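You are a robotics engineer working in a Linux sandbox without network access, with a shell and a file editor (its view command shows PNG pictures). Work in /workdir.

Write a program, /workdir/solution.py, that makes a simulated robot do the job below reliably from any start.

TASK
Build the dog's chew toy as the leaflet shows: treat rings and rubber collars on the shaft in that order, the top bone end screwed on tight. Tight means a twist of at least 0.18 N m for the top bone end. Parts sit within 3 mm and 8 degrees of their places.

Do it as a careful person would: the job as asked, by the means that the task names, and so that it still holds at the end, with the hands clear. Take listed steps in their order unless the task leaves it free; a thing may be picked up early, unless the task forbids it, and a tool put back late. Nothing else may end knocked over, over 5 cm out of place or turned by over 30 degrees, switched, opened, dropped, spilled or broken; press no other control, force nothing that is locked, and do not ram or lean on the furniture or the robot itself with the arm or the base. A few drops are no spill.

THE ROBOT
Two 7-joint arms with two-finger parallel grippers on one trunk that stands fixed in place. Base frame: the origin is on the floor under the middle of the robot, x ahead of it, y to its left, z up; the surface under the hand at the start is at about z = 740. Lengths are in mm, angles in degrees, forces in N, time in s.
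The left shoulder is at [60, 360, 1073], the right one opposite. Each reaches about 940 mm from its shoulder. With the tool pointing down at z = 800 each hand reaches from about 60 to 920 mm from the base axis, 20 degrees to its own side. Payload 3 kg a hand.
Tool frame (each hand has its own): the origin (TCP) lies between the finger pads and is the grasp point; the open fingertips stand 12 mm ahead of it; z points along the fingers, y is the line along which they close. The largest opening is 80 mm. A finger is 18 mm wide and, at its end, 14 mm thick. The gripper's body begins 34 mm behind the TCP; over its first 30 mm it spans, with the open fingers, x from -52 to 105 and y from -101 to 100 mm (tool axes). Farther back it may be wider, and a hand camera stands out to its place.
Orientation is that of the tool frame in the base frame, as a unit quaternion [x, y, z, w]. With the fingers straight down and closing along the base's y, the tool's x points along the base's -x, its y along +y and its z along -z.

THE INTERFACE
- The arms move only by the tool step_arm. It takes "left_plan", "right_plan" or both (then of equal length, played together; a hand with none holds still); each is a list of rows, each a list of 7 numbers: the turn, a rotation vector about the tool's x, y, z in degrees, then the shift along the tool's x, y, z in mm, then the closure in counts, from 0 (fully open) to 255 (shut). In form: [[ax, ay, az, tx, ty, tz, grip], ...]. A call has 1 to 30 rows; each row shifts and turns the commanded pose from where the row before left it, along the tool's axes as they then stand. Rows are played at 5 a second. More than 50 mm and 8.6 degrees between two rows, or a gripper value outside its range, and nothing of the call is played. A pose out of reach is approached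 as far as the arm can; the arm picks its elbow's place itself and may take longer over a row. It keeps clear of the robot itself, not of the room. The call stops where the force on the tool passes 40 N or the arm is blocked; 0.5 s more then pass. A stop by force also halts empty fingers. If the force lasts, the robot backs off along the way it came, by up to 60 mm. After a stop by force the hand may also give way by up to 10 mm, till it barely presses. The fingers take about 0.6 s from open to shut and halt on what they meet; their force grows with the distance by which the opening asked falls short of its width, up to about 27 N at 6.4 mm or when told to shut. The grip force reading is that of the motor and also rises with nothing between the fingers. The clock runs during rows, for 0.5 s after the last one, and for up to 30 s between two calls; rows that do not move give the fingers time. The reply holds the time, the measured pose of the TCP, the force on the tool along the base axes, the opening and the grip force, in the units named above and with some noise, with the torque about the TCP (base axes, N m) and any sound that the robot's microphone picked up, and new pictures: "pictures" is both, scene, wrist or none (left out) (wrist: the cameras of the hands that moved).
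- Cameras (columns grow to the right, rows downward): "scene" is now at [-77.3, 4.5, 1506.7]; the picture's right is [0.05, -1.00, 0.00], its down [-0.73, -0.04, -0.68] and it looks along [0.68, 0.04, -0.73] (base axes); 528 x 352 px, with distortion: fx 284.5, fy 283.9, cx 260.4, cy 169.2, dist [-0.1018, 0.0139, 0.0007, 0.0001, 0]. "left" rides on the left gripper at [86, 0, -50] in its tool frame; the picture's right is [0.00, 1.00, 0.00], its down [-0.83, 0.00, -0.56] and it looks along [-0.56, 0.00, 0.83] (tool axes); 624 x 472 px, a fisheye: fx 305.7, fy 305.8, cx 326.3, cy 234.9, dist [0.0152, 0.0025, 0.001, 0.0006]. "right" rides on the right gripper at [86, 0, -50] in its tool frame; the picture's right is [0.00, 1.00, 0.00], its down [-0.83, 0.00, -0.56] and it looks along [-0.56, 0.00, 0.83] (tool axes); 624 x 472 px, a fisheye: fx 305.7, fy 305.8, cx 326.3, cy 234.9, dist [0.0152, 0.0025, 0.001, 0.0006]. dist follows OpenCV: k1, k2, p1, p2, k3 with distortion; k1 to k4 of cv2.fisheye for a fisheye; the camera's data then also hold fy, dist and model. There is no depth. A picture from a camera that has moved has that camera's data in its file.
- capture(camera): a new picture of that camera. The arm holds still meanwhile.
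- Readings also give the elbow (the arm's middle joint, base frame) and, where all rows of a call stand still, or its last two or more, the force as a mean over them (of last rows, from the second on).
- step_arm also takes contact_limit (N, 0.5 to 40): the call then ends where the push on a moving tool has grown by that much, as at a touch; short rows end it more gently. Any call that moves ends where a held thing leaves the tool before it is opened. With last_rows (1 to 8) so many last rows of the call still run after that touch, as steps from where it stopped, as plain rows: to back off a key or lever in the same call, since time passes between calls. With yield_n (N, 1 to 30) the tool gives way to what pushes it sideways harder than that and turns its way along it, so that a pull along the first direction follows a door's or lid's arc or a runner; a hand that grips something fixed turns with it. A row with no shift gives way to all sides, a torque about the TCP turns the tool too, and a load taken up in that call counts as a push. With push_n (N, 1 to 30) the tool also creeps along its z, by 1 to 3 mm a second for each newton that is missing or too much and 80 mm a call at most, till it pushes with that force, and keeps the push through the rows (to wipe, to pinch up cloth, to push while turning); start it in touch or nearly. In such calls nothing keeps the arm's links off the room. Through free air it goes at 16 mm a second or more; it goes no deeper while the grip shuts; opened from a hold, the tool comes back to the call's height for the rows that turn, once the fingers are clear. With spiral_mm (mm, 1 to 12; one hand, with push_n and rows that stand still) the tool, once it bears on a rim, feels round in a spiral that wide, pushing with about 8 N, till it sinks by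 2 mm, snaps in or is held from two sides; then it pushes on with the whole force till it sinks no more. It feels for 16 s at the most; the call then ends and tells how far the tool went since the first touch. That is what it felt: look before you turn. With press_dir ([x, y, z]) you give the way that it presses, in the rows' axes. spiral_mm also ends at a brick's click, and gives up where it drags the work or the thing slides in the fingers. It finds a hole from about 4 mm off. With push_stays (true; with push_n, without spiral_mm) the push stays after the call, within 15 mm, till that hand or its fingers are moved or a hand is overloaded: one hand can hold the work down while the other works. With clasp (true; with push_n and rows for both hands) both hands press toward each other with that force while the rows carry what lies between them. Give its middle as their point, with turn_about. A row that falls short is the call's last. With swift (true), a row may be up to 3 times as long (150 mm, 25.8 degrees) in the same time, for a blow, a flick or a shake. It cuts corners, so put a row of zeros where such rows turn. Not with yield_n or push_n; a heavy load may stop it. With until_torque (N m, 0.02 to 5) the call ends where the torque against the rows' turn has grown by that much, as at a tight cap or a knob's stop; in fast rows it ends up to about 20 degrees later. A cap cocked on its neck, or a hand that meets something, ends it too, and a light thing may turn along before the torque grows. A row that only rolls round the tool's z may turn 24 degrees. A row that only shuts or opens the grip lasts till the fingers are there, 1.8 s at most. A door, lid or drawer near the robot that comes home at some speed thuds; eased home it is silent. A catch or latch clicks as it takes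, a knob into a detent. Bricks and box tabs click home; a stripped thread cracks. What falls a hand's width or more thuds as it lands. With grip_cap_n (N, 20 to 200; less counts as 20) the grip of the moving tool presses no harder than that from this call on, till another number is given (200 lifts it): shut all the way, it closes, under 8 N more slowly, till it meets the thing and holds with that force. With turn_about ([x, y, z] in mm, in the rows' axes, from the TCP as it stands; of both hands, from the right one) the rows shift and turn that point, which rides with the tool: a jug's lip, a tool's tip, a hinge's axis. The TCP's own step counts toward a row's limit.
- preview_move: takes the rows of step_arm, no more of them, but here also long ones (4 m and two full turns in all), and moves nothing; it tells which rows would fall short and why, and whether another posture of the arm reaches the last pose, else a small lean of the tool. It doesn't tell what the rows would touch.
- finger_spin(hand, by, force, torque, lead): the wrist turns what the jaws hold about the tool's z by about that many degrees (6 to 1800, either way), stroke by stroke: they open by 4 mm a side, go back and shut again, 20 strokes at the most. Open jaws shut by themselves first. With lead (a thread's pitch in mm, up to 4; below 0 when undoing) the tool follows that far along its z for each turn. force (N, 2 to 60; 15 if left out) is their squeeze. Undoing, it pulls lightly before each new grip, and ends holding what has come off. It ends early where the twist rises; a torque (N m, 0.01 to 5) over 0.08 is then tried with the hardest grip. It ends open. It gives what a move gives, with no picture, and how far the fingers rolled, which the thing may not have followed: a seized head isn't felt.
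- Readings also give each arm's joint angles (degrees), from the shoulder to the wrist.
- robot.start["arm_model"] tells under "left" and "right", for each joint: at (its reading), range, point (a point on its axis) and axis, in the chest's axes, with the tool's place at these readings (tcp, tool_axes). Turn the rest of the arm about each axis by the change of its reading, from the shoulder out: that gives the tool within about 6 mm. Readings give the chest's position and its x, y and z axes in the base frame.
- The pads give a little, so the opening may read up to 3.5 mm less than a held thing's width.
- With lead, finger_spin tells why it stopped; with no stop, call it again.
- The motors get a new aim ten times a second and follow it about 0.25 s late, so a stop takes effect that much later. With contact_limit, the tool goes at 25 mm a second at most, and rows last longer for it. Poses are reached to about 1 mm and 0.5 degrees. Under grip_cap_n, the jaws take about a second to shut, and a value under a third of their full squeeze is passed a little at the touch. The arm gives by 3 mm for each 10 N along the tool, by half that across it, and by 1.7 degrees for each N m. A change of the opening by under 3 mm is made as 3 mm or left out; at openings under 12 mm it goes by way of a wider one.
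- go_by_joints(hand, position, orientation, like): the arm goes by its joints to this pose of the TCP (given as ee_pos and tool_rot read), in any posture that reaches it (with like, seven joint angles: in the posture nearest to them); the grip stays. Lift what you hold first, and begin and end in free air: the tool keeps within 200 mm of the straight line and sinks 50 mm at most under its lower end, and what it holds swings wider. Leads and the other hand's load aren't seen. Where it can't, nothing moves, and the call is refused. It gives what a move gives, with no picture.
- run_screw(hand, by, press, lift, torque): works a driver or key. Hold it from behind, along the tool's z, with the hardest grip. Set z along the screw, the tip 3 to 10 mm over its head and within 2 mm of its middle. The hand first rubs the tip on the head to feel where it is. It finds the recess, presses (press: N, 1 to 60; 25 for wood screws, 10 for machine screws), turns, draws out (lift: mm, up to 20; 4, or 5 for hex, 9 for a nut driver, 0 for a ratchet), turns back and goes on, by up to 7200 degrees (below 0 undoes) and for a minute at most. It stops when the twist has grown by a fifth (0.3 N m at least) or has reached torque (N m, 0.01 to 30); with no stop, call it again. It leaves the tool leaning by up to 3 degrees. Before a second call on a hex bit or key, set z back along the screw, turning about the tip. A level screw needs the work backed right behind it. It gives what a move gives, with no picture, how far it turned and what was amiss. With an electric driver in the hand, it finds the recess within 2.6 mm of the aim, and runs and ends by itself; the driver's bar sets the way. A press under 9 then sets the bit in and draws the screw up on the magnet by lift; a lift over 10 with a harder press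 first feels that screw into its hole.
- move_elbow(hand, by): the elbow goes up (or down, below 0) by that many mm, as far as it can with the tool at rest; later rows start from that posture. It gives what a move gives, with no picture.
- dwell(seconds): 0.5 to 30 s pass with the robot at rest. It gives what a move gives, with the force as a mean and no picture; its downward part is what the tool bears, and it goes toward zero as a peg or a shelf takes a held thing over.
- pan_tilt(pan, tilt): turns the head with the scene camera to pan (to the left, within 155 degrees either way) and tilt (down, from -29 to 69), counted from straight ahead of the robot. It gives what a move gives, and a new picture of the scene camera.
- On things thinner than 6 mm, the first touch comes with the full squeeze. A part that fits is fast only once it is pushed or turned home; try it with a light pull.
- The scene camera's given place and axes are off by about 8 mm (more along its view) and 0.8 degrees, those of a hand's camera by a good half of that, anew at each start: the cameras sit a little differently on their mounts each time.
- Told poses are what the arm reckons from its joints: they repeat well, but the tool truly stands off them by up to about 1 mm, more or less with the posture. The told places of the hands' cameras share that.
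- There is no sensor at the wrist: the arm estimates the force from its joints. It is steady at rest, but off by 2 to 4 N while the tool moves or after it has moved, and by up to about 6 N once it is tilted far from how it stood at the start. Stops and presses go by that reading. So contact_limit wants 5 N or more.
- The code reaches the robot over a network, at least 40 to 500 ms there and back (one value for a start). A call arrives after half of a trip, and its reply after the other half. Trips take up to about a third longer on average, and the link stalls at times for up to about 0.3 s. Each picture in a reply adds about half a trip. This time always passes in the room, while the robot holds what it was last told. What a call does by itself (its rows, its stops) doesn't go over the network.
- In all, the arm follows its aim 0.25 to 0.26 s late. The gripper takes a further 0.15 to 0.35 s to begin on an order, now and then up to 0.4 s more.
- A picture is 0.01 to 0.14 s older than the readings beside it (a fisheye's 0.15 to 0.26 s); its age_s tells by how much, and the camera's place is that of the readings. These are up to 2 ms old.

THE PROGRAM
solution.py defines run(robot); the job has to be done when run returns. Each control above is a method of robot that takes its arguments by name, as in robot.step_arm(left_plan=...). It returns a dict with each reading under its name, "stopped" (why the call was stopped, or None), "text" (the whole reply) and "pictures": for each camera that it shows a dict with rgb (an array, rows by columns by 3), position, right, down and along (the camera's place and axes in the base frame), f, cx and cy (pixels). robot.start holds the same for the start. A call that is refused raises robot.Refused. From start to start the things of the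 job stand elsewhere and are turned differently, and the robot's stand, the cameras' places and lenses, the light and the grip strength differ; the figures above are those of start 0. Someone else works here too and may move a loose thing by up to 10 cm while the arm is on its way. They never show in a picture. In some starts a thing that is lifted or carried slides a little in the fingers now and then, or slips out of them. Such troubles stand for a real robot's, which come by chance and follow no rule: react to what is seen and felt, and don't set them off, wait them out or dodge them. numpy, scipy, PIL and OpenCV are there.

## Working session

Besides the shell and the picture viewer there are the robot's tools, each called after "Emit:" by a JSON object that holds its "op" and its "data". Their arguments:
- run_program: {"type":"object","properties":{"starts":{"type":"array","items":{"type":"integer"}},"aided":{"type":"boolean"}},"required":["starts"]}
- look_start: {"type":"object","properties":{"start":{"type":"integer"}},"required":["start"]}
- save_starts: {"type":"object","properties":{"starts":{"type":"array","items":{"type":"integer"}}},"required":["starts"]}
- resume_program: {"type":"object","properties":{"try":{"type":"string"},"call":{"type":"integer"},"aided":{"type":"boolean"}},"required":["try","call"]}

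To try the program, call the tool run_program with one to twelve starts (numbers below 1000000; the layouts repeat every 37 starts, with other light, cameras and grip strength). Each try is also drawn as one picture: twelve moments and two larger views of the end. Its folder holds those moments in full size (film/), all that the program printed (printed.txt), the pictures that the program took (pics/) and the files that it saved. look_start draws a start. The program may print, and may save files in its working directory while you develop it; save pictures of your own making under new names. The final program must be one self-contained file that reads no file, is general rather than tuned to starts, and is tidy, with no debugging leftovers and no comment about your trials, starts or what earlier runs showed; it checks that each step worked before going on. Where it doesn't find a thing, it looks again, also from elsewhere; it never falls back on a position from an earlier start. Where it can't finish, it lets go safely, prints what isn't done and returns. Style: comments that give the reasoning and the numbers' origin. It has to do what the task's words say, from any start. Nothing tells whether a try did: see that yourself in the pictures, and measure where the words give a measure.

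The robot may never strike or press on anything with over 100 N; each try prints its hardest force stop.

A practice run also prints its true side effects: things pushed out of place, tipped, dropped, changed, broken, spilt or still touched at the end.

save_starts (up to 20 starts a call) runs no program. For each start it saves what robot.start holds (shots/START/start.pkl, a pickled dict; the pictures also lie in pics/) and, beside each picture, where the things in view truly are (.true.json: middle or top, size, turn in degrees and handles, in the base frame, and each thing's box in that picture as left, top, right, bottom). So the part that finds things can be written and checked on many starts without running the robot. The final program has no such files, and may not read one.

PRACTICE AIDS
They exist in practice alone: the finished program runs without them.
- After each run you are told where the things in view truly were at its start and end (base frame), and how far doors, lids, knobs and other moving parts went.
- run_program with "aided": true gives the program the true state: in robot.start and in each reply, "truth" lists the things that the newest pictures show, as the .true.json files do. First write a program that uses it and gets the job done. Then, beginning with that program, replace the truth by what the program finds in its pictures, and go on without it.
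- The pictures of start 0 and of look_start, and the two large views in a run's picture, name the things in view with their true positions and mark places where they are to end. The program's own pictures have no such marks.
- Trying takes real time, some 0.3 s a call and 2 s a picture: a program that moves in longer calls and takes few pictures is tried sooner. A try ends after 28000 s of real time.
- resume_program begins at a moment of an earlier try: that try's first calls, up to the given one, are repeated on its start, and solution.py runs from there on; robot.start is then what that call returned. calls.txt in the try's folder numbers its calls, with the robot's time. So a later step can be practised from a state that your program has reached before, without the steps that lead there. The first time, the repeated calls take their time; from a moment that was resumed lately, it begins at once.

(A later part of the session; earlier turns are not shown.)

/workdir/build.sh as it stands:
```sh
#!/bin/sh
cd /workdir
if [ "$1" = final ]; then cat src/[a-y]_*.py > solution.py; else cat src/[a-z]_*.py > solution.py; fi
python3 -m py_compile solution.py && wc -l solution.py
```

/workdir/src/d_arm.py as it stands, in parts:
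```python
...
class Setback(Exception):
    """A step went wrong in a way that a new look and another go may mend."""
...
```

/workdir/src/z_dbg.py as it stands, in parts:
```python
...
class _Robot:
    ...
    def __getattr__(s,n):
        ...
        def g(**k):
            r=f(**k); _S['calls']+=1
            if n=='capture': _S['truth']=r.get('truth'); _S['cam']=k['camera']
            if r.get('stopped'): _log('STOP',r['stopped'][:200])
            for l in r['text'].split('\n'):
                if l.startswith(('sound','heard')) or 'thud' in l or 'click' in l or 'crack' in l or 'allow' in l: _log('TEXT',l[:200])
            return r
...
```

```bash
cd /workdir; wc runs/017_start0/log.txt; head -110 runs/017_start0/log.txt | cut -c1-230
```

```text
 1009 13239 83506 runs/017_start0/log.txt
   0.0 c0    look_around
   0.0 c0      survey 0
   0.0 c0        left.travel [ 420.  500. 1030.] y-0.0 t0.0
   0.0 c1          TEXT left joints allow a turn about the tool's z of: [230.0, -190.0]
   2.2 c1        right.travel [ 690. -110. 1005.] y-60.0 t0.0
   2.2 c2          TEXT right joints allow a turn about the tool's z of: [40.0, -310.0]
   4.7 c3        right.travel [ 680. -270. 1005.] y90.0 t0.0
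   4.7 c4          TEXT right joints allow a turn about the tool's z of: [200.0, -160.0]
   9.8 c5        right.travel [ 600. -200. 1005.] y-0.0 t8.0
   9.8 c6          TEXT right joints allow a turn about the tool's z of: [90.0, -230.0]
  13.5 c7        right.travel [ 420. -500. 1030.] y-0.0 t0.0
  13.5 c8          TEXT right joints allow a turn about the tool's z of: [190.0, -230.0]
  16.5 c8        left.travel [ 690.  110. 1005.] y60.0 t0.0
  16.5 c9          TEXT left joints allow a turn about the tool's z of: [320.0, -40.0]
  19.8 c10       left.travel [ 680.  270. 1005.] y-90.0 t0.0
  19.8 c11         TEXT left joints allow a turn about the tool's z of: [160.0, -200.0]
  24.7 c12       left.travel [ 600.  200. 1005.] y-0.0 t8.0
  24.7 c13         TEXT left joints allow a turn about the tool's z of: [230.0, -90.0]
  28.5 c14       -> [6]  
  28.5 c14     calibrate [6]
  28.5 c14       locate [6]
  28.5 c14         -> True count 0 
                    shaft@[631.6  45.8 752. ] y88.6 t0.0 err[-3.4  0.8 -0. ] yaw-0.4
                    rawhide@[ 639.3 -148.   752. ] y0.0 t0.0 err[-2.7  1.   0.5]
                    rawhide@[ 732.7 -166.1  752. ] y-0.0 t0.0 err[-1.3 -0.1  0.5]
                    blue@[543.1  87.5 752. ] y-0.0 t0.0 err[-2.9  1.5  0.5]
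                    potato@[543.6 -30.6 752. ] y-0.0 t0.0 err[-4.4  2.4  0.5]
                    potato@[729. 211. 752.] y-0.0 t0.0 err[ 0.  -0.   0.5]
                    green@[ 553.4 -237.9  752. ] y0.0 t0.0 err[-4.6 -0.9  0.5]
                    purple@[584.1 191.7 752. ] y-0.0 t0.0 err[-1.9  1.7  0.5]
                    red@[719.3 -62.4 752. ] y0.0 t0.0 err[-1.7  1.6  0.5]
                    top@[806.3 -63.4 752. ] y68.3 t0.0 err[-1.7  1.6 -0. ] yaw0.3 cpu7
  28.5 c14       ->  [681.7  44.6 752. ] y-1.3 t0.0 right [-2.9 -0.9 -0.4] [-0.27, -0.33, 0.13] [-0.0, 0.05000000074505806, 4.230000019073486] left [ 0.2  1.  -1.8] [0.29, 0.38, 0.22] [-0.07000000029802322, 0.03999999910593033, 4.
  28.5 c14     locate [6]
  28.5 c14       -> True count 0 
                    shaft@[633.7  45.7 752. ] y88.9 t0.0 err[-1.3  0.7 -0. ] yaw-0.1
                    rawhide@[ 641.2 -148.5  752. ] y-0.0 t0.0 err[-0.8  0.5  0.5]
                    rawhide@[ 732.7 -166.3  752. ] y0.0 t0.0 err[-1.3 -0.3  0.5]
                    blue@[545.4  86.4 752. ] y0.0 t0.0 err[-0.6  0.4  0.5]
                    potato@[547.  -32.8 752. ] y-0.0 t0.0 err[-1.   0.2  0.5]
                    potato@[728.6 210.5 752. ] y-0.0 t0.0 err[-0.4 -0.5  0.5]
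                    green@[ 556.5 -236.6  752. ] y-0.0 t0.0 err[-1.5  0.4  0.5]
                    purple@[585.4 190.5 752. ] y-0.0 t0.0 err[-0.6  0.5  0.5]
                    red@[719.8 -63.9 752. ] y-0.0 t0.0 err[-1.2  0.1  0.5]
                    top@[806.3 -64.5 752. ] y67.5 t0.0 err[-1.7  0.5 -0. ] yaw-0.5 cpu15
  28.5 c14   fetch rawhide
  28.5 c14     approach right rawhide@[ 641.2 -148.5  752. ] y-0.0 t0.0 grip(c0 gap64.0 [ 0.   0.  13.5] y20.0 t0.0)
  28.5 c14       left.travel [ 420.  500. 1030.] y-0.0 t0.0
  28.5 c15         TEXT left joints allow a turn about the tool's z of: [230.0, -190.0]
  58.6 c16       right.travel [ 641.2 -148.5  835.5] y20.0 t0.0
  58.6 c17         TEXT right joints allow a turn about the tool's z of: [120.0, -240.0]
  62.0 c18         TEXT right joints allow a turn about the tool's z of: [150.0, -240.0]
  63.5 c19       confirm rawhide@[ 641.2 -148.5  752. ] y-0.0 t0.0 v7 [9]
  63.5 c19         fit [rawhide@[ 641.7 -147.9  752. ] y-0.0 t0.0] [v7] [0.92]
  63.5 c19         ->  rawhide@[ 641.7 -147.9  752. ] y-0.0 t0.0 err[-0.3  1.1  0.5] 
  63.5 c19       -> True  
  63.5 c19     take right rawhide@[ 641.7 -147.9  752. ] y-0.0 t0.0 grip(c0 gap64.0 [ 0.   0.  13.5] y20.0 t0.0)
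  63.5 c20       TEXT right joints allow a turn about the tool's z of: [150.0, -240.0]
  65.1 c20       right.feel_to [ 641.7 -147.9  775.5] y20.0 t0.0 limit=7
  65.1 c21         TEXT right joints allow a turn about the tool's z of: [150.0, -240.0]
  67.2 c21         -> False [ 641.1 -148.3  775.6] y19.9 t0.1 F[-0.5, 0.3, 0.1] M[0.0, -0.04, 0.06] gap64.0 gf0.1 q7 8.3 w-45 
  67.2 c21       right.sink_to [ 641.7 -147.9  765.5] y20.0 t0.0
  67.2 c22         TEXT right joints allow a turn about the tool's z of: [150.0, -240.0]
  68.2 c23         TEXT right joints allow a turn about the tool's z of: [150.0, -240.0]
  69.3 c24         TEXT right joints allow a turn about the tool's z of: [150.0, -240.0]
  70.4 c25         TEXT right joints allow a turn about the tool's z of: [150.0, -240.0]
  71.5 c25         ->  [ 640.7 -147.3  765.8] y19.7 t0.3 F[-0.6, 1.3, 0.7] M[-0.21, -0.17, -0.06] gap64.0 gf0.0 q7 8.8 w-45 
  71.5 c25       right.set_fingers 0.00
  71.5 c26         TEXT right joints allow a turn about the tool's z of: [150.0, -240.0]
  73.6 c26         ->  [ 640.8 -147.4  765.8] y19.7 t0.3 F[-0.8, 1.2, 0.4] M[-0.2, -0.18, -0.06] gap47.7 gf27.0 q7 8.8 w-45 
  73.6 c26       ->  [ 640.8 -147.4  765.8] y19.7 t0.3 F[-0.8, 1.2, 0.4] M[-0.2, -0.18, -0.06] gap47.7 gf27.0 q7 8.8 w-45 
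  73.6 c26     -> right  
  73.6 c26   thread right
  73.6 c26     aim right [633.7  45.7 946. ] y15.3 t0.0
  73.6 c26       right.travel [633.7  45.7 946. ] y15.3 t0.0
  73.6 c27         TEXT right joints allow a turn about the tool's z of: [120.0, -240.0]
  75.5 c28         TEXT right joints allow a turn about the tool's z of: [100.0, -250.0]
  77.4 c29         TEXT right joints allow a turn about the tool's z of: [100.0, -250.0]
  78.5 c30       confirm_hold right v8
  78.5 c30         fit [rawhide@[634.6  45.7 932.4] y-4.8 t0.5] [v8] [0.84]
  78.5 c30         ->  [-0.7  0.3 13.7] y19.7 t0.6 err[-0.4  0.7 -0.1] 
  78.5 c30       confirm shaft@[633.7  45.7 752. ] y88.9 t0.0 v8 [rawhide@[634.6  45.7 932.4] y-4.8 t0.5]
  78.5 c30         fit [shaft@[633.3  45.9 752. ] y88.9 t0.0] [v8] [0.93]
  78.5 c30         ->  shaft@[633.3  45.9 752. ] y88.9 t0.0 err[-1.6  0.9 -0. ] yaw-0.1 
  78.5 c30     right.sink_to [632.8  45.6 903.7] y14.9 t0.6
  78.5 c31       TEXT right joints allow a turn about the tool's z of: [100.0, -260.0]
  80.4 c32       TEXT right joints allow a turn about the tool's z of: [100.0, -260.0]
  81.4 c33       TEXT right joints allow a turn about the tool's z of: [100.0, -260.0]
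  82.5 c34       TEXT right joints allow a turn about the tool's z of: [100.0, -260.0]
  83.6 c34       ->  [632.5  45.2 903.1] y15.1 t0.6 F[-0.3, 1.0, -0.5] M[-0.21, -0.13, -0.14] gap47.7 gf27.4 q7 26.8 w-65 
  83.6 c34     right.feel_to [632.8  45.6 894.7] y15.1 t0.6 step=1.50 limit=5
  83.6 c35       TEXT right joints allow a turn about the tool's z of: [120.0, -260.0]
  85.6 c35       -> False [632.9  46.1 894.9] y15.1 t0.6 F[-0.1, 1.1, -0.5] M[-0.19, 0.0, 0.08] gap47.7 gf27.1 q7 26.9 w-65 
  85.6 c35     right.feel_to [632.8  45.6 857. ] y15.1 t0.6 step=3 limit=6
  85.6 c36       TEXT right joints allow a turn about the tool's z of: [120.0, -260.0]
  89.2 c36       -> False [632.7  45.5 857.2] y15.1 t0.8 F[-0.9, 0.2, 0.6] M[0.08, 0.03, 0.08] gap47.7 gf27.1 q7 27.1 w-65 
  89.2 c36     right.set_fingers 66.00
  89.2 c37       TEXT right joints allow a turn about the tool's z of: [120.0, -260.0]
  91.1 c37       ->  [632.7  45.5 857.3] y15.1 t0.8 F[-0.6, 0.1, 0.9] M[0.09, 0.06, 0.08] gap65.9 gf0.2 q7 27.1 w-65 
  91.1 c38     TEXT right joints allow a turn about the tool's z of: [100.0, -250.0]
  93.2 c39     confirm shaft@[633.3  45.9 752. ] y88.9 t0.0 v9 [rawhide@[633.4  45.9 778. ] y88.9 t0.0]
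  93.2 c39       fit [shaft@[633.2  45.5 752. ] y88.8 t0.0] [v9] [0.92]
  93.2 c39       ->  shaft@[633.2  45.5 752. ] y88.8 t0.0 err[-1.8  0.5 -0. ] yaw-0.2 
  93.2 c39     is_seated shaft@[633.2  45.5 752. ] y88.8 t0.0 0 [v9]
  93.2 c39       fit [rawhide@[633.   45.6 778. ] y88.8 t0.1] [v9] [0.75]
  93.2 c39       -> True  
  93.2 c39   fetch blue
  93.2 c39     approach left blue@[545.4  86.4 752. ] y0.0 t0.0 grip(c0 gap56.0 [ 0.   0.  13.5] y-30.0 t0.0)
  93.2 c39       right.travel [ 420. -500. 1030.] y-0.0 t0.0
  93.2 c40         TEXT right joints allow a turn about the tool's z of: [190.0, -230.0]
```

View /workdir/runs/017_start0/film.png

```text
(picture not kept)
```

```bash
cd /workdir; ls -l --time-style=full-iso runs/017_start0 | grep -v " v0" ; ls -l --time-style=full-iso solution.py runs/017_start0/v00[1-9].png runs/017_start0/v04*.png | awk '{print $7,$9}'; sed -i "s/ or 'allow' in l//" src/z_dbg.py; grep -v TEXT runs/017_start0/log.txt | awk '/fetch top/{f=1} f' | grep -v "right.feel_to\|right.sink_to\|right.set_fingers\|travel" | cut -c1-200 | head -150
```

```text
total 20740
-rw-r--r-- 1 agent agent    8907 1970-01-01 00:00:00.000000000 +0000 calls.txt
drwxr-xr-x 2 agent agent    4096 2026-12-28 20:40:21.631093180 +0000 film
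-rw-r--r-- 1 agent agent 1568308 1970-01-01 00:00:00.000000000 +0000 film.png
-rw-r--r-- 1 agent agent   83506 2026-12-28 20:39:59.860604958 +0000 log.txt
drwxr-xr-x 2 agent agent    4096 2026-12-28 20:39:22.309267357 +0000 pics
-rw-r--r-- 1 agent agent     240 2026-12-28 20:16:11.251040169 +0000 printed.txt
-rw-r--r-- 1 agent agent   66329 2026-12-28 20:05:53.566857647 +0000 solution.py
20:05:59.055017794 runs/017_start0/v001.png
20:06:03.655017962 runs/017_start0/v002.png
20:06:07.067018087 runs/017_start0/v003.png
20:06:12.967018303 runs/017_start0/v004.png
20:06:17.383018464 runs/017_start0/v005.png
20:06:20.835018590 runs/017_start0/v006.png
20:07:11.119020428 runs/017_start0/v007.png
20:07:34.675021289 runs/017_start0/v008.png
20:08:00.079022217 runs/017_start0/v009.png
20:28:55.703068109 runs/017_start0/v040.png
20:29:26.299069228 runs/017_start0/v041.png
20:29:53.963070239 runs/017_start0/v042.png
20:30:14.623070994 runs/017_start0/v043.png
20:30:57.147072548 runs/017_start0/v044.png
20:31:25.059073568 runs/017_start0/v045.png
20:31:54.563074647 runs/017_start0/v046.png
20:32:17.027075468 runs/017_start0/v047.png
20:32:58.391076980 runs/017_start0/v048.png
20:34:07.051079489 runs/017_start0/v049.png
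20:05:34.035016880 solution.py
 357.1 c212  fetch top
 357.1 c212    approach right top@[806.3 -64.5 752. ] y67.5 t0.0 grip(c65 gap0 [ 5.2 -4.4 39.4] y-40.0 t10.0)
 367.9 c218      confirm top@[806.3 -64.5 752. ] y67.5 t0.0 v31 [17]
 367.9 c218        fit [top@[806.2 -63.9 752. ] y67.4 t0.0] [v31] [0.95]
 367.9 c218        ->  top@[806.2 -63.9 752. ] y67.4 t0.0 err[-1.8  1.1 -0. ] yaw-0.6 
 367.9 c218      -> True  
 367.9 c218    drag right top@[806.2 -63.9 752. ] y67.4 t0.0 grip(c65 gap0 [ 5.2 -4.4 39.4] y-40.0 t10.0)
 372.7 c220        -> False [812.3 -60.6 790.2] y27.5 t10.0 F[-0.4, 1.2, 1.3] M[-0.22, -0.05, 0.02] gap0.0 gf19.0 q7 -5.3 w-39 
 377.7 c223    approach right top@[765.4 -47.2 752. ] y67.4 t0.0 grip(c0 gap48.0 [ 0.   0.  18.5] y-0.0 t0.0)
 383.2 c228      confirm top@[765.4 -47.2 752. ] y67.4 t0.0 v32 [17]
 383.2 c228        fit [top@[767.7 -48.3 752. ] y67.2 t0.0] [v32] [0.97]
 383.2 c228        ->  top@[767.7 -48.3 752. ] y67.2 t0.0 err[-1.3  0.7 -0. ] yaw0.2 
 383.2 c228      -> True  
 383.2 c228    take right top@[767.7 -48.3 752. ] y67.2 t0.0 grip(c0 gap48.0 [ 0.   0.  18.5] y-0.0 t0.0)
 386.7 c230        -> False [767.8 -48.  780. ] y66.9 t0.3 F[0.5, 1.5, -0.1] M[-0.11, -0.03, 0.02] gap48.3 gf0.1 q7 -39.5 w-2 
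 391.1 c234        ->  [767.7 -48.6 771. ] y66.9 t0.3 F[-1.4, 0.7, -1.1] M[-0.17, -0.11, 0.02] gap48.3 gf0.1 q7 -39.3 w-2 
 393.6 c235        ->  [767.5 -48.2 770.9] y67.0 t0.1 F[-1.3, 0.6, -1.3] M[-0.04, -0.19, 0.11] gap33.3 gf27.0 q7 -39.5 w-2 
 393.6 c235      ->  [767.5 -48.2 770.9] y67.0 t0.1 F[-1.3, 0.6, -1.3] M[-0.04, -0.19, 0.11] gap33.3 gf27.0 q7 -39.5 w-2 
 393.6 c235    -> right  
 393.6 c235  start_thread right
 393.6 c235    aim right [ 634.1   45.5 1011. ] y108.0 t0.0
 397.5 c238      confirm_hold right v33
 397.5 c238        fit [top@[633.8  46.2 991.7] y108.6 t0.2] [v33] [0.87]
 397.5 c238        ->  [-0.5  0.1 18.8] y-0.3 t0.4 err[-1.2  1.2 -0.3] yaw-0.4 
 397.5 c238      confirm shaft@[634.1  45.5 752. ] y89.0 t0.0 v33 [9]
 397.5 c238        fit [shaft@[633.6  45.3 752. ] y87.6 t0.0] [v33] [0.92]
 397.5 c238        ->  shaft@[633.6  45.3 752. ] y87.6 t0.0 err[-1.4  0.3 -0. ] yaw-1.4 
 403.6 c242      ->  [634.5  44.9 908.9] y106.6 t0.7 F[-0.8, -0.9, -0.8] M[0.08, -0.05, -0.03] gap33.3 gf27.1 q7 -63.2 w26 
 403.6 c243      STOP stopped in row 7 (right hand): the force on the tool changed by as much as was asked; the commanded pose now lies on the row's line, as far along as the tool got
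 405.6 c243      -> True [634.   45.3 902.9] y106.6 t0.4 F[-0.1, -0.7, 0.2] M[-0.04, -0.06, 0.1] gap33.3 gf27.0 q7 -63.1 w26 
 407.1 c244    twist right 166.47 push_n=6
 412.1 c245      ->  [633.5  46.1 901.6] y-59.8 t0.7 F[-1.7, -1.7, 5.6] M[-0.07, -0.09, 0.04] gap33.3 gf27.1 q7 91.0 w-140 
 412.1 c245  screw right
 414.6 c246      ->  [633.6  45.9 901.6] y-59.8 t0.6 F[-0.7, 0.6, 1.0] M[-0.03, 0.03, 0.06] gap50.6 gf0.1 q7 90.9 w-140 
 417.2 c248    grip_top right
 424.0 c251      fit [top@[633.3  44.9 882.7] y-59.5 t0.5] [v34] [0.92]
 424.0 c251      see_base v34 [top@[633.3  44.9 882.7] y-59.5 t0.5]
 424.0 c251        fit [shaft@[633.3  44.8 752. ] y86.4 t0.0] [v34] [0.89]
 424.0 c251        ->  shaft@[633.3  44.8 752. ] y86.4 t0.0 err[-1.7 -0.2 -0. ] yaw-1.6 top top@[633.3  44.9 882.7] y-59.5 t0.5 err[-1.6  0.  -0.3] yaw-0.5 
 424.0 c251      take right top@[633.3  44.9 882.7] y120.5 t0.0 grip(c0 gap48.0 [ 0.   0.  18.5] y-0.0 t0.0)
 427.5 c253          -> False [633.6  45.1 910.7] y120.4 t0.1 F[-0.4, 0.1, 2.1] M[0.05, -0.07, 0.09] gap60.5 gf0.1 q7 -76.8 w40 
 431.9 c257          ->  [632.9  45.  901.2] y120.5 t0.3 F[-0.7, 0.6, 0.0] M[-0.1, 0.08, 0.09] gap60.5 gf0.0 q7 -76.6 w40 
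 433.9 c258          ->  [632.9  45.  901.4] y120.5 t0.3 F[0.0, 0.7, 0.1] M[-0.15, 0.05, 0.12] gap33.3 gf26.9 q7 -76.8 w40 
 433.9 c258        ->  [632.9  45.  901.4] y120.5 t0.3 F[0.0, 0.7, 0.1] M[-0.15, 0.05, 0.12] gap33.3 gf26.9 q7 -76.8 w40 
 433.9 c258    twist right 180 push_n=6
 439.4 c259      ->  [633.8  44.9 900. ] y-59.5 t0.8 F[-0.7, -0.5, 6.9] M[0.06, -0.04, -0.05] gap33.6 gf27.0 q7 90.1 w-140 
 441.9 c260      ->  [633.9  44.9 900. ] y-59.5 t0.8 F[-1.4, 0.3, 0.1] M[0.08, -0.22, 0.08] gap50.6 gf0.0 q7 90.0 w-140 
 444.6 c262    grip_top right
 452.5 c266      fit [top@[633.7  45.  881.5] y-59.5 t0.3] [v35] [0.9]
 452.5 c266      see_base v35 [top@[633.7  45.  881.5] y-59.5 t0.3]
 452.5 c266        fit [shaft@[633.4  44.7 752. ] y85.7 t0.0] [v35] [0.88]
 452.5 c266        ->  shaft@[633.4  44.7 752. ] y85.7 t0.0 err[-1.6 -0.3 -0. ] yaw-0.3 top top@[633.7  45.  881.5] y-59.5 t0.3 err[-1.4 -0.   0.5] yaw-0.5 
 452.5 c266      take right top@[633.7  45.  881.5] y120.5 t0.0 grip(c0 gap48.0 [ 0.   0.  18.5] y-0.0 t0.0)
 455.8 c268          -> False [634.2  44.8 909.6] y120.7 t0.3 F[-1.2, 0.4, 0.5] M[0.1, -0.09, 0.13] gap60.5 gf0.1 q7 -77.6 w40 
 460.1 c272          ->  [633.3  45.3 899.8] y120.7 t0.4 F[-0.6, 0.3, -0.3] M[0.0, -0.16, 0.02] gap60.5 gf0.1 q7 -77.1 w40 
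 462.4 c273          ->  [633.1  45.3 900.1] y120.7 t0.3 F[-1.5, 0.9, 0.0] M[-0.15, -0.1, 0.13] gap33.3 gf26.9 q7 -77.1 w40 
 462.4 c273        ->  [633.1  45.3 900.1] y120.7 t0.3 F[-1.5, 0.9, 0.0] M[-0.15, -0.1, 0.13] gap33.3 gf26.9 q7 -77.1 w40 
 462.4 c273    twist right 180 push_n=6
 467.9 c274      ->  [635.   44.5 898.6] y-59.6 t0.6 F[-1.0, -1.7, 6.1] M[-0.15, -0.24, 0.02] gap33.6 gf27.0 q7 88.9 w-140 
 470.4 c275      ->  [635.   44.5 898.6] y-59.6 t0.6 F[-0.9, -0.7, 0.1] M[0.0, -0.06, 0.08] gap50.6 gf0.1 q7 89.0 w-140 
 473.0 c277    grip_top right
 481.2 c281      fit [top@[634.4  44.7 880.1] y-59.8 t0.4] [v36] [0.92]
 481.2 c281      see_base v36 [top@[634.4  44.7 880.1] y-59.8 t0.4]
 481.2 c281        fit [shaft@[634.2  44.3 752. ] y84.6 t0.0] [v36] [0.89]
 481.2 c281        ->  shaft@[634.2  44.3 752. ] y84.6 t0.0 err[-1.8  0.3 -0. ] yaw-0.4 top top@[634.4  44.7 880.1] y-59.8 t0.4 err[-1.6  0.6  0.1] yaw0.2 
 481.2 c281      take right top@[634.4  44.7 880.1] y120.2 t0.0 grip(c0 gap48.0 [ 0.   0.  18.5] y-0.0 t0.0)
 484.7 c283          -> False [634.7  44.7 908.2] y120.3 t0.5 F[0.3, 1.4, -0.1] M[-0.2, 0.04, -0.06] gap60.5 gf0.0 q7 -77.3 w40 
 489.0 c287          ->  [634.9  44.8 898.8] y120.3 t0.4 F[-0.3, 0.6, 0.4] M[-0.02, -0.04, 0.14] gap60.5 gf0.1 q7 -77.2 w40 
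 491.4 c288          ->  [634.8  44.8 899. ] y120.3 t0.4 F[-0.5, 0.7, 0.5] M[-0.03, -0.06, 0.14] gap33.6 gf26.9 q7 -77.2 w40 
 491.4 c288        ->  [634.8  44.8 899. ] y120.3 t0.4 F[-0.5, 0.7, 0.5] M[-0.03, -0.06, 0.14] gap33.6 gf26.9 q7 -77.2 w40 
 491.4 c288    twist right 180 push_n=6
 496.9 c289      ->  [635.3  45.2 897.4] y-59.6 t0.7 F[0.2, 0.2, 6.7] M[-0.22, 0.19, 0.05] gap33.6 gf27.8 q7 89.2 w-140 
 499.2 c290      ->  [635.3  45.2 897.4] y-59.6 t0.7 F[-0.5, 0.6, -0.4] M[-0.07, -0.04, 0.08] gap50.6 gf0.1 q7 89.2 w-140 
 501.8 c292    grip_top right
 509.9 c296      fit [top@[635.   45.2 878.9] y-59.6 t0.2] [v37] [0.89]
 509.9 c296      see_base v37 [top@[635.   45.2 878.9] y-59.6 t0.2]
 509.9 c296        fit [shaft@[634.6  44.9 752. ] y83.0 t0.0] [v37] [0.88]
 509.9 c296        ->  shaft@[634.6  44.9 752. ] y83.0 t0.0 err[-2.4 -0.1 -0. ] yaw0.0 top top@[635.   45.2 878.9] y-59.6 t0.2 err[-2.   0.2 -0.1] yaw-0.6 
 509.9 c296      take right top@[635.   45.2 878.9] y120.4 t0.0 grip(c0 gap48.0 [ 0.   0.  18.5] y-0.0 t0.0)
 513.2 c298          -> False [635.2  45.1 907.1] y120.3 t0.1 F[-1.0, 0.0, -0.5] M[-0.06, -0.07, 0.13] gap60.5 gf0.1 q7 -77.6 w40 
 517.5 c302          ->  [635.5  45.4 897.8] y120.3 t0.1 F[-1.3, -0.4, 0.7] M[0.18, -0.21, 0.2] gap60.5 gf0.1 q7 -77.5 w40 
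 519.6 c303          ->  [635.7  45.4 897.8] y120.3 t0.1 F[-1.3, -0.4, 0.7] M[0.17, -0.21, 0.17] gap33.3 gf27.4 q7 -77.5 w40 
 519.6 c303        ->  [635.7  45.4 897.8] y120.3 t0.1 F[-1.3, -0.4, 0.7] M[0.17, -0.21, 0.17] gap33.3 gf27.4 q7 -77.5 w40 
 519.6 c303    twist right 180 push_n=6
 525.1 c304      ->  [635.6  45.4 896.5] y-59.6 t0.2 F[-0.7, -1.1, 6.1] M[-0.09, -0.06, 0.02] gap33.3 gf27.1 q7 88.8 w-140 
 527.6 c305      ->  [635.7  45.3 896.6] y-59.6 t0.4 F[-0.3, -0.5, 0.2] M[-0.06, -0.07, 0.02] gap50.6 gf0.1 q7 88.8 w-140 
 530.2 c307    grip_top right
 538.3 c311      fit [top@[635.   45.4 877.8] y-59.5 t0.2] [v38] [0.9]
 538.3 c311      see_base v38 [top@[635.   45.4 877.8] y-59.5 t0.2]
 538.3 c311        fit [shaft@[634.8  45.  752. ] y82.5 t0.0] [v38] [0.93]
 538.3 c311        ->  shaft@[634.8  45.  752. ] y82.5 t0.0 err[-2.2  0.  -0. ] yaw-0.5 top top@[635.   45.4 877.8] y-59.5 t0.2 err[-1.9  0.4 -0.2] yaw-0.5 
 538.3 c311      take right top@[635.   45.4 877.8] y120.5 t0.0 grip(c0 gap48.0 [ 0.   0.  18.5] y-0.0 t0.0)
 542.0 c313          -> False [635.6  45.3 905.9] y120.7 t0.4 F[-0.9, 0.8, -0.3] M[-0.17, -0.12, 0.1] gap60.5 gf0.0 q7 -78.4 w41 
 546.2 c317          ->  [635.5  45.8 896.5] y120.7 t0.1 F[-0.8, 1.4, -0.5] M[-0.16, -0.06, 0.06] gap60.5 gf0.1 q7 -78.0 w40 
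 548.5 c318          ->  [635.6  45.8 896.7] y120.7 t0.1 F[-0.6, 1.6, -0.4] M[-0.18, -0.05, 0.06] gap33.3 gf26.7 q7 -78.0 w40 
 548.5 c318        ->  [635.6  45.8 896.7] y120.7 t0.1 F[-0.6, 1.6, -0.4] M[-0.18, -0.05, 0.06] gap33.3 gf26.7 q7 -78.0 w40 
 548.5 c318    twist right 180 push_n=6
 554.0 c319      ->  [635.8  45.3 895.3] y-59.6 t0.1 F[-1.0, -1.4, 6.0] M[-0.16, -0.09, 0.01] gap33.6 gf27.0 q7 88.4 w-140 
 556.6 c320      ->  [635.8  45.2 895.3] y-59.5 t0.1 F[-0.8, 0.5, -1.3] M[0.01, -0.18, -0.02] gap50.6 gf0.1 q7 88.3 w-140 
 559.2 c322    grip_top right
 567.4 c326      fit [top@[635.2  45.7 876.5] y-59.6 t0.3] [v39] [0.89]
 567.4 c326      see_base v39 [top@[635.2  45.7 876.5] y-59.6 t0.3]
 567.4 c326        fit [shaft@[635.   45.4 752. ] y82.1 t0.0] [v39] [0.94]
 567.4 c326        ->  shaft@[635.   45.4 752. ] y82.1 t0.0 err[-2.   0.4 -0. ] yaw-0.9 top top@[635.2  45.7 876.5] y-59.6 t0.3 err[-1.8  0.7  0.5] yaw-0.6 
 567.4 c326      take right top@[635.2  45.7 876.5] y120.4 t0.0 grip(c0 gap48.0 [ 0.   0.  18.5] y-0.0 t0.0)
 570.9 c328          -> False [635.   46.  904.5] y120.7 t0.2 F[-1.3, 0.3, 0.2] M[-0.07, -0.18, -0.02] gap60.5 gf0.0 q7 -78.9 w40 
 575.3 c332          ->  [634.6  45.3 894.6] y120.3 t0.2 F[0.8, -1.1, -0.2] M[0.11, 0.08, 0.02] gap60.5 gf0.0 q7 -78.6 w40 
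 577.4 c333          ->  [634.6  45.5 894.8] y120.3 t0.1 F[1.2, -0.5, -0.2] M[0.11, 0.07, 0.02] gap33.6 gf26.9 q7 -78.6 w40 
 577.4 c333        ->  [634.6  45.5 894.8] y120.3 t0.1 F[1.2, -0.5, -0.2] M[0.11, 0.07, 0.02] gap33.6 gf26.9 q7 -78.6 w40 
 577.4 c333    twist right 60 push_n=6
 579.8 c334      ->  [635.6  45.5 894.2] y60.3 t0.4 F[-1.3, -0.2, 6.7] M[0.01, -0.1, -0.01] gap33.6 gf27.0 q7 -23.2 w-20 
 579.8 c335    see_base v40 [top@[635.6  45.5 875.9] y60.3 t0.3]
 579.8 c335      fit [shaft@[633.8  45.4 752. ] y85.0 t0.0] [v40] [0.91]
 579.8 c335      ->  shaft@[633.8  45.4 752. ] y85.0 t0.0 err[-3.2  0.4 -0. ] yaw3.0 top top@[635.6  45.5 875.9] y60.3 t0.3 err[-0.4  0.4 -0.1] yaw-0.7 
 579.8 c335    twist right 60 push_n=6
 582.7 c336      ->  [636.1  45.3 893.7] y0.1 t0.4 F[0.5, -0.1, 5.5] M[0.0, -0.15, 0.16] gap33.6 gf27.4 q7 32.6 w-80 
 582.7 c337    see_base v41 [top@[636.1  45.3 875.4] y0.1 t0.3]
 582.7 c337      fit [shaft@[635.6  44.9 752. ] y81.3 t0.0] [v41] [0.95]
 582.7 c337      ->  shaft@[635.6  44.9 752. ] y81.3 t0.0 err[-1.4 -0.1 -0. ] yaw0.3 top top@[636.1  45.3 875.4] y0.1 t0.3 err[-1.   0.3 -0.6] yaw0.1 
 582.7 c337    twist right 60 push_n=6
 585.5 c338      ->  [635.8  45.  893.3] y-59.9 t0.5 F[-0.9, 0.7, 6.9] M[-0.34, -0.14, 0.06] gap33.6 gf27.5 q7 88.2 w-140 
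 585.5 c339    see_base v42 [top@[635.8  45.  875. ] y-59.9 t0.4]
 585.5 c339      fit [shaft@[635.6  44.8 752. ] y81.0 t0.0] [v42] [0.97]
 585.5 c339      ->  shaft@[635.6  44.8 752. ] y81.0 t0.0 err[-1.4 -0.2 -0. ] yaw0.0 top top@[635.8  45.  875. ] y-59.9 t0.4 err[-1.2  0.1  0. ] yaw-0.9 
 588.3 c340      ->  [635.8  45.  893.3] y-59.7 t0.5 F[-1.0, 1.7, 0.2] M[-0.3, -0.2, 0.06] gap49.6 gf0.1 q7 88.2 w-140 
 590.9 c342    grip_top right
 598.6 c346      fit [top@[635.6  45.3 875.3] y-59.6 t0.1] [v43] [0.89]
 598.6 c346      see_base v43 [top@[635.6  45.3 875.3] y-59.6 t0.1]
 598.6 c346        fit [shaft@[635.3  45.1 752. ] y80.8 t0.0] [v43] [0.95]
 598.6 c346        ->  shaft@[635.3  45.1 752. ] y80.8 t0.0 err[-1.7  0.1 -0. ] yaw-0.2 top top@[635.6  45.3 875.3] y-59.6 t0.1 err[-1.4  0.3  0.3] yaw-0.6 
 598.6 c346      take right top@[635.6  45.3 875.3] y120.4 t0.0 grip(c0 gap48.0 [ 0.   0.  18.5] y-0.0 t0.0)
 602.1 c348          -> False [635.8  45.1 903.7] y120.7 t0.3 F[-0.7, 1.3, 0.5] M[-0.16, -0.1, 0.05] gap59.5 gf0.1 q7 -80.0 w41 
 606.6 c352          ->  [635.8  44.5 893.2] y120.1 t0.3 F[0.3, 0.6, -0.2] M[-0.09, 0.08, 0.06] gap59.5 gf0.2 q7 -79.4 w40 
 608.7 c353          ->  [635.8  44.7 893.3] y120.1 t0.3 F[0.5, 1.0, 0.0] M[-0.12, 0.07, 0.07] gap33.6 gf27.0 q7 -79.4 w40 
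 608.7 c353        ->  [635.8  44.7 893.3] y120.1 t0.3 F[0.5, 1.0, 0.0] M[-0.12, 0.07, 0.07] gap33.6 gf27.0 q7 -79.4 w40 
 608.7 c353    twist right 60 push_n=6
 611.2 c354      ->  [635.5  44.6 892.8] y60.2 t0.4 F[0.4, 0.2, 4.5] M[-0.09, 0.01, 0.13] gap33.6 gf26.8 q7 -23.9 w-20 
 611.2 c355    see_base v44 [top@[635.8  45.1 874.8] y60.2 t0.1]
 611.2 c355      fit [shaft@[633.7  45.3 752. ] y84.1 t0.0] [v44] [0.91]
 611.2 c355      ->  shaft@[633.7  45.3 752. ] y84.1 t0.0 err[-3.3  0.3 -0. ] yaw4.1 top top@[635.8  45.1 874.8] y60.2 t0.1 err[-1.2  0.1 -0.2] yaw-0.8 
 611.2 c355    twist right 60 push_n=6
 614.0 c356      ->  [634.9  45.5 892.4] y0.2 t0.4 F[-0.2, -1.1, 7.2] M[-0.17, -0.2, -0.03] gap33.6 gf26.7 q7 31.9 w-80 
 614.0 c357    see_base v45 [top@[635.5  45.4 874.4] y0.2 t0.2]
 614.0 c357      fit [shaft@[634.8  45.3 752. ] y79.3 t0.0] [v45] [0.95]
 614.0 c357      ->  shaft@[634.8  45.3 752. ] y79.3 t0.0 err[-1.2  0.3 -0. ] yaw0.3 top top@[635.5  45.4 874.4] y0.2 t0.2 err[-0.5  0.5  0.4] yaw-0.8 
 614.0 c357    twist right 60 push_n=6
 616.8 c358      ->  [635.2  46.  892. ] y-59.8 t0.5 F[-0.9, -1.2, 4.3] M[0.01, -0.08, 0.15] gap33.6 gf27.0 q7 87.5 w-140 
 616.8 c359    see_base v46 [top@[635.5  45.4 874. ] y-59.8 t0.3]
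 616.8 c359      fit [shaft@[634.8  45.  752. ] y78.5 t0.0] [v46] [0.94]
 616.8 c359      ->  shaft@[634.8  45.  752. ] y78.5 t0.0 err[-1.2  0.  -0. ] yaw-0.5 top top@[635.5  45.4 874. ] y-59.8 t0.3 err[-0.5  0.4  0. ] yaw-0.8 
```

```bash
cd /workdir; grep -v TEXT runs/017_start0/log.txt | awk '/616.8 c359/{f=1} f' | grep -v "right.feel_to\|right.sink_to\|right.set_fingers" | cut -c1-190 | grep -v "twist right 2.5" | tail -62; ls -l --time-style=full-iso runs/017_start0/v0*.png | awk '{print substr($7,1,8),substr($9,18)}' | tr '\n' ' '; head -5 runs/017_start0/calls.txt
```

```text
 630.0 c366      fit [top@[634.8  45.6 873.9] y-59.6 t0.3] [v47] [0.89]
 630.0 c366      see_base v47 [top@[634.8  45.6 873.9] y-59.6 t0.3]
 630.0 c366        fit [shaft@[634.4  45.3 752. ] y78.2 t0.0] [v47] [0.94]
 630.0 c366        ->  shaft@[634.4  45.3 752. ] y78.2 t0.0 err[-1.6  0.3 -0. ] yaw-0.8 top top@[634.8  45.6 873.9] y-59.6 t0.3 err[-1.2  0.6 -0.1] yaw-0.6 
 630.0 c366      take right top@[634.8  45.6 873.9] y120.4 t0.0 grip(c0 gap48.0 [ 0.   0.  18.5] y-0.0 t0.0)
 633.8 c368          -> False [635.3  46.  902.3] y120.2 t0.2 F[-0.6, 0.4, 0.2] M[-0.03, -0.19, 0.08] gap59.5 gf0.1 q7 -79.9 w40 
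 638.3 c372          ->  [635.   46.1 892.7] y120.8 t0.5 F[0.2, 0.9, 0.5] M[-0.19, -0.03, 0.07] gap59.5 gf0.1 q7 -80.1 w41 
 640.4 c373          ->  [635.   46.  892.7] y120.8 t0.4 F[0.0, 1.3, 0.2] M[-0.18, -0.05, 0.04] gap33.6 gf26.7 q7 -80.1 w41 
 640.4 c373        ->  [635.   46.  892.7] y120.8 t0.4 F[0.0, 1.3, 0.2] M[-0.18, -0.05, 0.04] gap33.6 gf26.7 q7 -80.1 w41 
 640.4 c373    twist right 60 push_n=6
 642.9 c374      ->  [636.1  46.4 892.4] y60.8 t0.3 F[-1.4, -0.3, 6.1] M[-0.14, -0.25, 0.13] gap33.6 gf27.0 q7 -24.8 w-19 
 642.9 c375    see_base v48 [top@[636.1  46.3 873.6] y60.8 t0.5]
 642.9 c375      fit [shaft@[636.1  46.6 752. ] y75.9 t0.0] [v48] [0.1]
 642.9 c375      fit [shaft@[637.1  46.5 752. ] y91.1 t0.0] [v48] [0.18]
 642.9 c375      fit [shaft@[637.3  47.6 752. ] y103.8 t0.0] [v48] [0.08]
 642.9 c375      fit [shaft@[637.3  47.7 752. ] y123.3 t0.0] [v48] [0.09]
 642.9 c375      fit [shaft@[637.2  48.1 752. ] y139.1 t0.0] [v48] [0.05]
 642.9 c375      fit [shaft@[637.4  47.8 752. ] y154.2 t0.0] [v48] [0.07]
 642.9 c375      fit [shaft@[637.2  47.6 752. ] y169.8 t0.0] [v48] [0.09]
 642.9 c375      fit [shaft@[636.7  47.9 752. ] y-174.7 t0.0] [v48] [0.1]
 642.9 c375      fit [shaft@[636.9  47.1 752. ] y-158.9 t0.0] [v48] [0.08]
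 642.9 c375      fit [shaft@[637.   46.4 752. ] y-146.8 t0.0] [v48] [0.21]
 642.9 c375      fit [shaft@[636.2  45.5 752. ] y-122.5 t0.0] [v48] [0.95]
 642.9 c375      ->  shaft@[636.2  45.5 752. ] y-122.5 t0.0 err[-0.8 -0.5 -0. ] yaw-1.5 top top@[636.1  46.3 873.6] y60.8 t0.5 err[-1.   0.2 -0.4] yaw-0.2 
 642.9 c375  tighten right
 649.0 c378    left.travel [621.7  88.6 860. ] y-90.0 t60.0
 656.9 c383    fit [shaft@[620.7  -0.5 813.2] y-90.0 t0.5] [v49, v50] [0.95]
 658.6 c384    left.feel_to [620.7  27.5 826.2] y-90.0 t60.0 step=5 limit=7
 661.2 c385      -> False [621.1  27.1 825.8] y-89.9 t60.1 F[-2.2, 1.2, 1.3] M[-0.08, -0.47, 0.25] gap61.8 gf0.0 q7 -141.1 w-14 
 661.2 c385    left.set_fingers 0
 663.3 c386      ->  [621.   27.2 825.8] y-90.0 t60.1 F[-2.5, 1.0, 1.3] M[-0.05, -0.36, 0.3] gap39.4 gf27.3 q7 -141.1 w-14 
 664.3 c387      ->  [621.2  -0.7 953.8] y91.0 t0.2 F[0.0, 0.2, -2.8] M[-0.01, -0.08, 0.3] gap33.6 gf26.9 q7 -55.7 w13 
 666.7 c389      ->  [621.8  -0.4 953.7] y88.4 t0.3 F[-2.0, 0.1, -2.6] M[-0.04, -0.12, 0.22] gap33.6 gf27.1 q7 -53.4 w11 
 669.0 c391      ->  [621.5  -0.5 953.8] y86.1 t0.3 F[-0.1, -0.5, -3.0] M[-0.17, -0.08, 0.47] gap33.3 gf26.6 q7 -51.1 w8 
 671.5 c393      ->  [621.4  -0.4 953.8] y83.4 t0.3 F[-0.3, 0.0, -3.9] M[-0.01, 0.01, 0.37] gap33.3 gf26.4 q7 -48.5 w6 
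 673.9 c395      ->  [621.4  -0.4 953.8] y81.0 t0.3 F[-0.6, 0.8, -3.8] M[-0.06, -0.17, 0.4] gap33.3 gf26.7 q7 -46.3 w3 
 676.3 c397      ->  [621.3  -0.5 953.9] y78.6 t0.3 F[-0.4, 0.1, -2.9] M[0.04, -0.11, 0.44] gap33.3 gf26.4 q7 -43.9 w1 
 678.6 c399      ->  [621.3  -0.4 954. ] y76.0 t0.3 F[-0.3, 1.5, -2.4] M[-0.16, -0.13, 0.38] gap33.0 gf25.3 q7 -41.5 w-2 
 681.0 c401      ->  [621.3  -0.5 954. ] y73.3 t0.3 F[0.2, 0.0, -3.0] M[0.11, -0.09, 0.3] gap33.0 gf24.8 q7 -38.9 w-4 
 683.4 c403      ->  [621.3  -0.5 954.1] y71.1 t0.1 F[-1.7, 0.8, -3.8] M[-0.14, -0.42, 0.31] gap32.6 gf24.5 q7 -36.8 w-7 
 686.0 c405      ->  [621.2  -0.4 953.9] y68.5 t0.2 F[-2.2, 0.6, -2.6] M[0.05, -0.32, 0.47] gap32.6 gf24.6 q7 -34.3 w-9 
 688.5 c407      ->  [621.1  -0.4 954.1] y66.2 t0.4 F[-1.9, 0.7, -2.6] M[-0.07, -0.12, 0.71] gap32.6 gf24.7 q7 -32.0 w-11 
 690.8 c409      ->  [621.2  -0.3 953.7] y64.1 t0.5 F[-2.3, 0.8, -1.8] M[-0.23, -0.35, 0.84] gap32.6 gf24.5 q7 -30.1 w-14 
 693.3 c411      ->  [621.2  -0.5 954. ] y61.3 t0.4 F[-2.6, 0.4, -2.4] M[-0.29, -0.09, 0.66] gap32.6 gf24.0 q7 -27.6 w-16 
 695.7 c413      ->  [620.9  -0.2 954.1] y58.9 t0.6 F[-2.3, 1.6, -2.6] M[-0.06, -0.01, 0.71] gap32.6 gf24.5 q7 -25.5 w-19 
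 698.1 c415      ->  [621.   -0.4 954. ] y56.6 t0.7 F[-3.9, 1.5, -2.7] M[0.15, -0.02, 0.64] gap32.6 gf24.6 q7 -23.4 w-21 
 700.5 c417      ->  [620.9  -0.4 953.8] y53.7 t0.9 F[-3.2, 0.9, -1.8] M[-0.02, 0.11, 0.77] gap32.6 gf24.8 q7 -20.9 w-24 
 701.8 c418    twist right -8
 703.1 c419      ->  [621.7  -0.8 953.9] y60.3 t0.6 F[-0.8, 1.5, -2.4] M[0.08, -0.05, -0.33] gap33.0 gf25.5 q7 -26.5 w-17 
 703.1 c419    left.set_fingers 62
 705.3 c420      ->  [620.5  27.8 825.9] y-89.8 t60.1 F[-1.9, 0.7, -0.3] M[-0.28, -0.4, 0.28] gap62.1 gf0.0 q7 -141.3 w-14 
 708.7 c422    left.travel [ 420.  500. 1030.] y-0.0 t0.0
 714.9 c425    see_base v51 [top@[621.6   0.2 878.2] y61.2 t0.3]
 714.9 c425      fit [shaft@[619.7   1.9 756. ] y-91.8 t0.0] [v51] [0.89]
 714.9 c425      ->  shaft@[619.7   1.9 756. ] y-91.8 t0.0 err[-2.3  1.9 -0. ] yaw0.2 truetilt1 top top@[621.6   0.2 878.2] y61.2 t0.3 err[-0.5  1.1  1.2] yaw-9.8 truetilt1 
 716.9 c426    set_down right [633.7  45.7 874. ] y62.3 t0.0
 718.0 c427        -> False [634.8  45.8 896.7] y62.1 t0.5 F[-0.4, 1.5, -3.3] M[-0.16, -0.23, 0.08] gap33.0 gf25.8 q7 -25.0 w-18 
 718.0 c428        STOP stopped in row 6 (right hand): the force on the tool changed by as much as was asked; the commanded pose now lies on the row's line, as far along as the tool got
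 720.5 c428        -> True [633.6  46.4 893.5] y62.1 t0.4 F[-0.2, 1.0, -2.1] M[0.09, -0.04, 0.18] gap33.0 gf25.9 q7 -24.8 w-18 
 722.4 c429        ->  [633.7  46.4 893.5] y62.1 t0.5 F[-0.3, 0.6, -0.5] M[0.05, -0.01, 0.17] gap49.9 gf0.1 q7 -24.8 w-18 
 723.7 c430  right.travel [ 420. -500. 1030.] y-0.0 t0.0
 728.7 c432  END cpu 33.281079695
20:05:59 001.png 20:06:03 002.png 20:06:07 003.png 20:06:12 004.png 20:06:17 005.png 20:06:20 006.png 20:07:11 007.png 20:07:34 008.png 20:08:00 009.png 20:08:07 010.png 20:08:28 011.png 20:09:04 012.png 20:09:12 013.png 20:09:31 014.png 20:09:58 015.png 20:10:02 016.png 20:10:25 017.png 20:10:59 018.png 20:11:07 019.png 20:11:29 020.png 20:12:09 021.png 20:12:14 022.png 20:12:43 023.png 20:13:46 024.png 20:13:53 025.png 20:14:23 026.png 20:14:50 027.png 20:14:58 028.png 20:15:27 029.png 20:16:11 030.png 20:16:20 031.png 20:17:09 032.png 20:17:39 033.png 20:19:40 034.png 20:21:27 035.png 20:23:18 036.png 20:24:58 037.png 20:26:28 038.png 20:28:06 039.png 20:28:55 040.png 20:29:26 041.png 20:29:53 042.png 20:30:14 043.png 20:30:57 044.png 20:31:25 045.png 20:31:54 046.png 20:32:17 047.png 20:32:58 048.png 20:34:07 049.png 20:34:08 050.png 20:39:22 051.png 1 2.2 s step_arm
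2 4.7 s step_arm
3 4.9 s capture
4 9.8 s step_arm
5 9.9 s capture
```

```bash
cd /workdir; cat >> src/z_dbg.py <<'EOF'
_STOP_AT='screw'
if _STOP_AT:
    def _stop(self,*a): raise Setback('dev stop')
    setattr(Job,_STOP_AT,_stop)
EOF
./build.sh
```

```text
1413 solution.py
```

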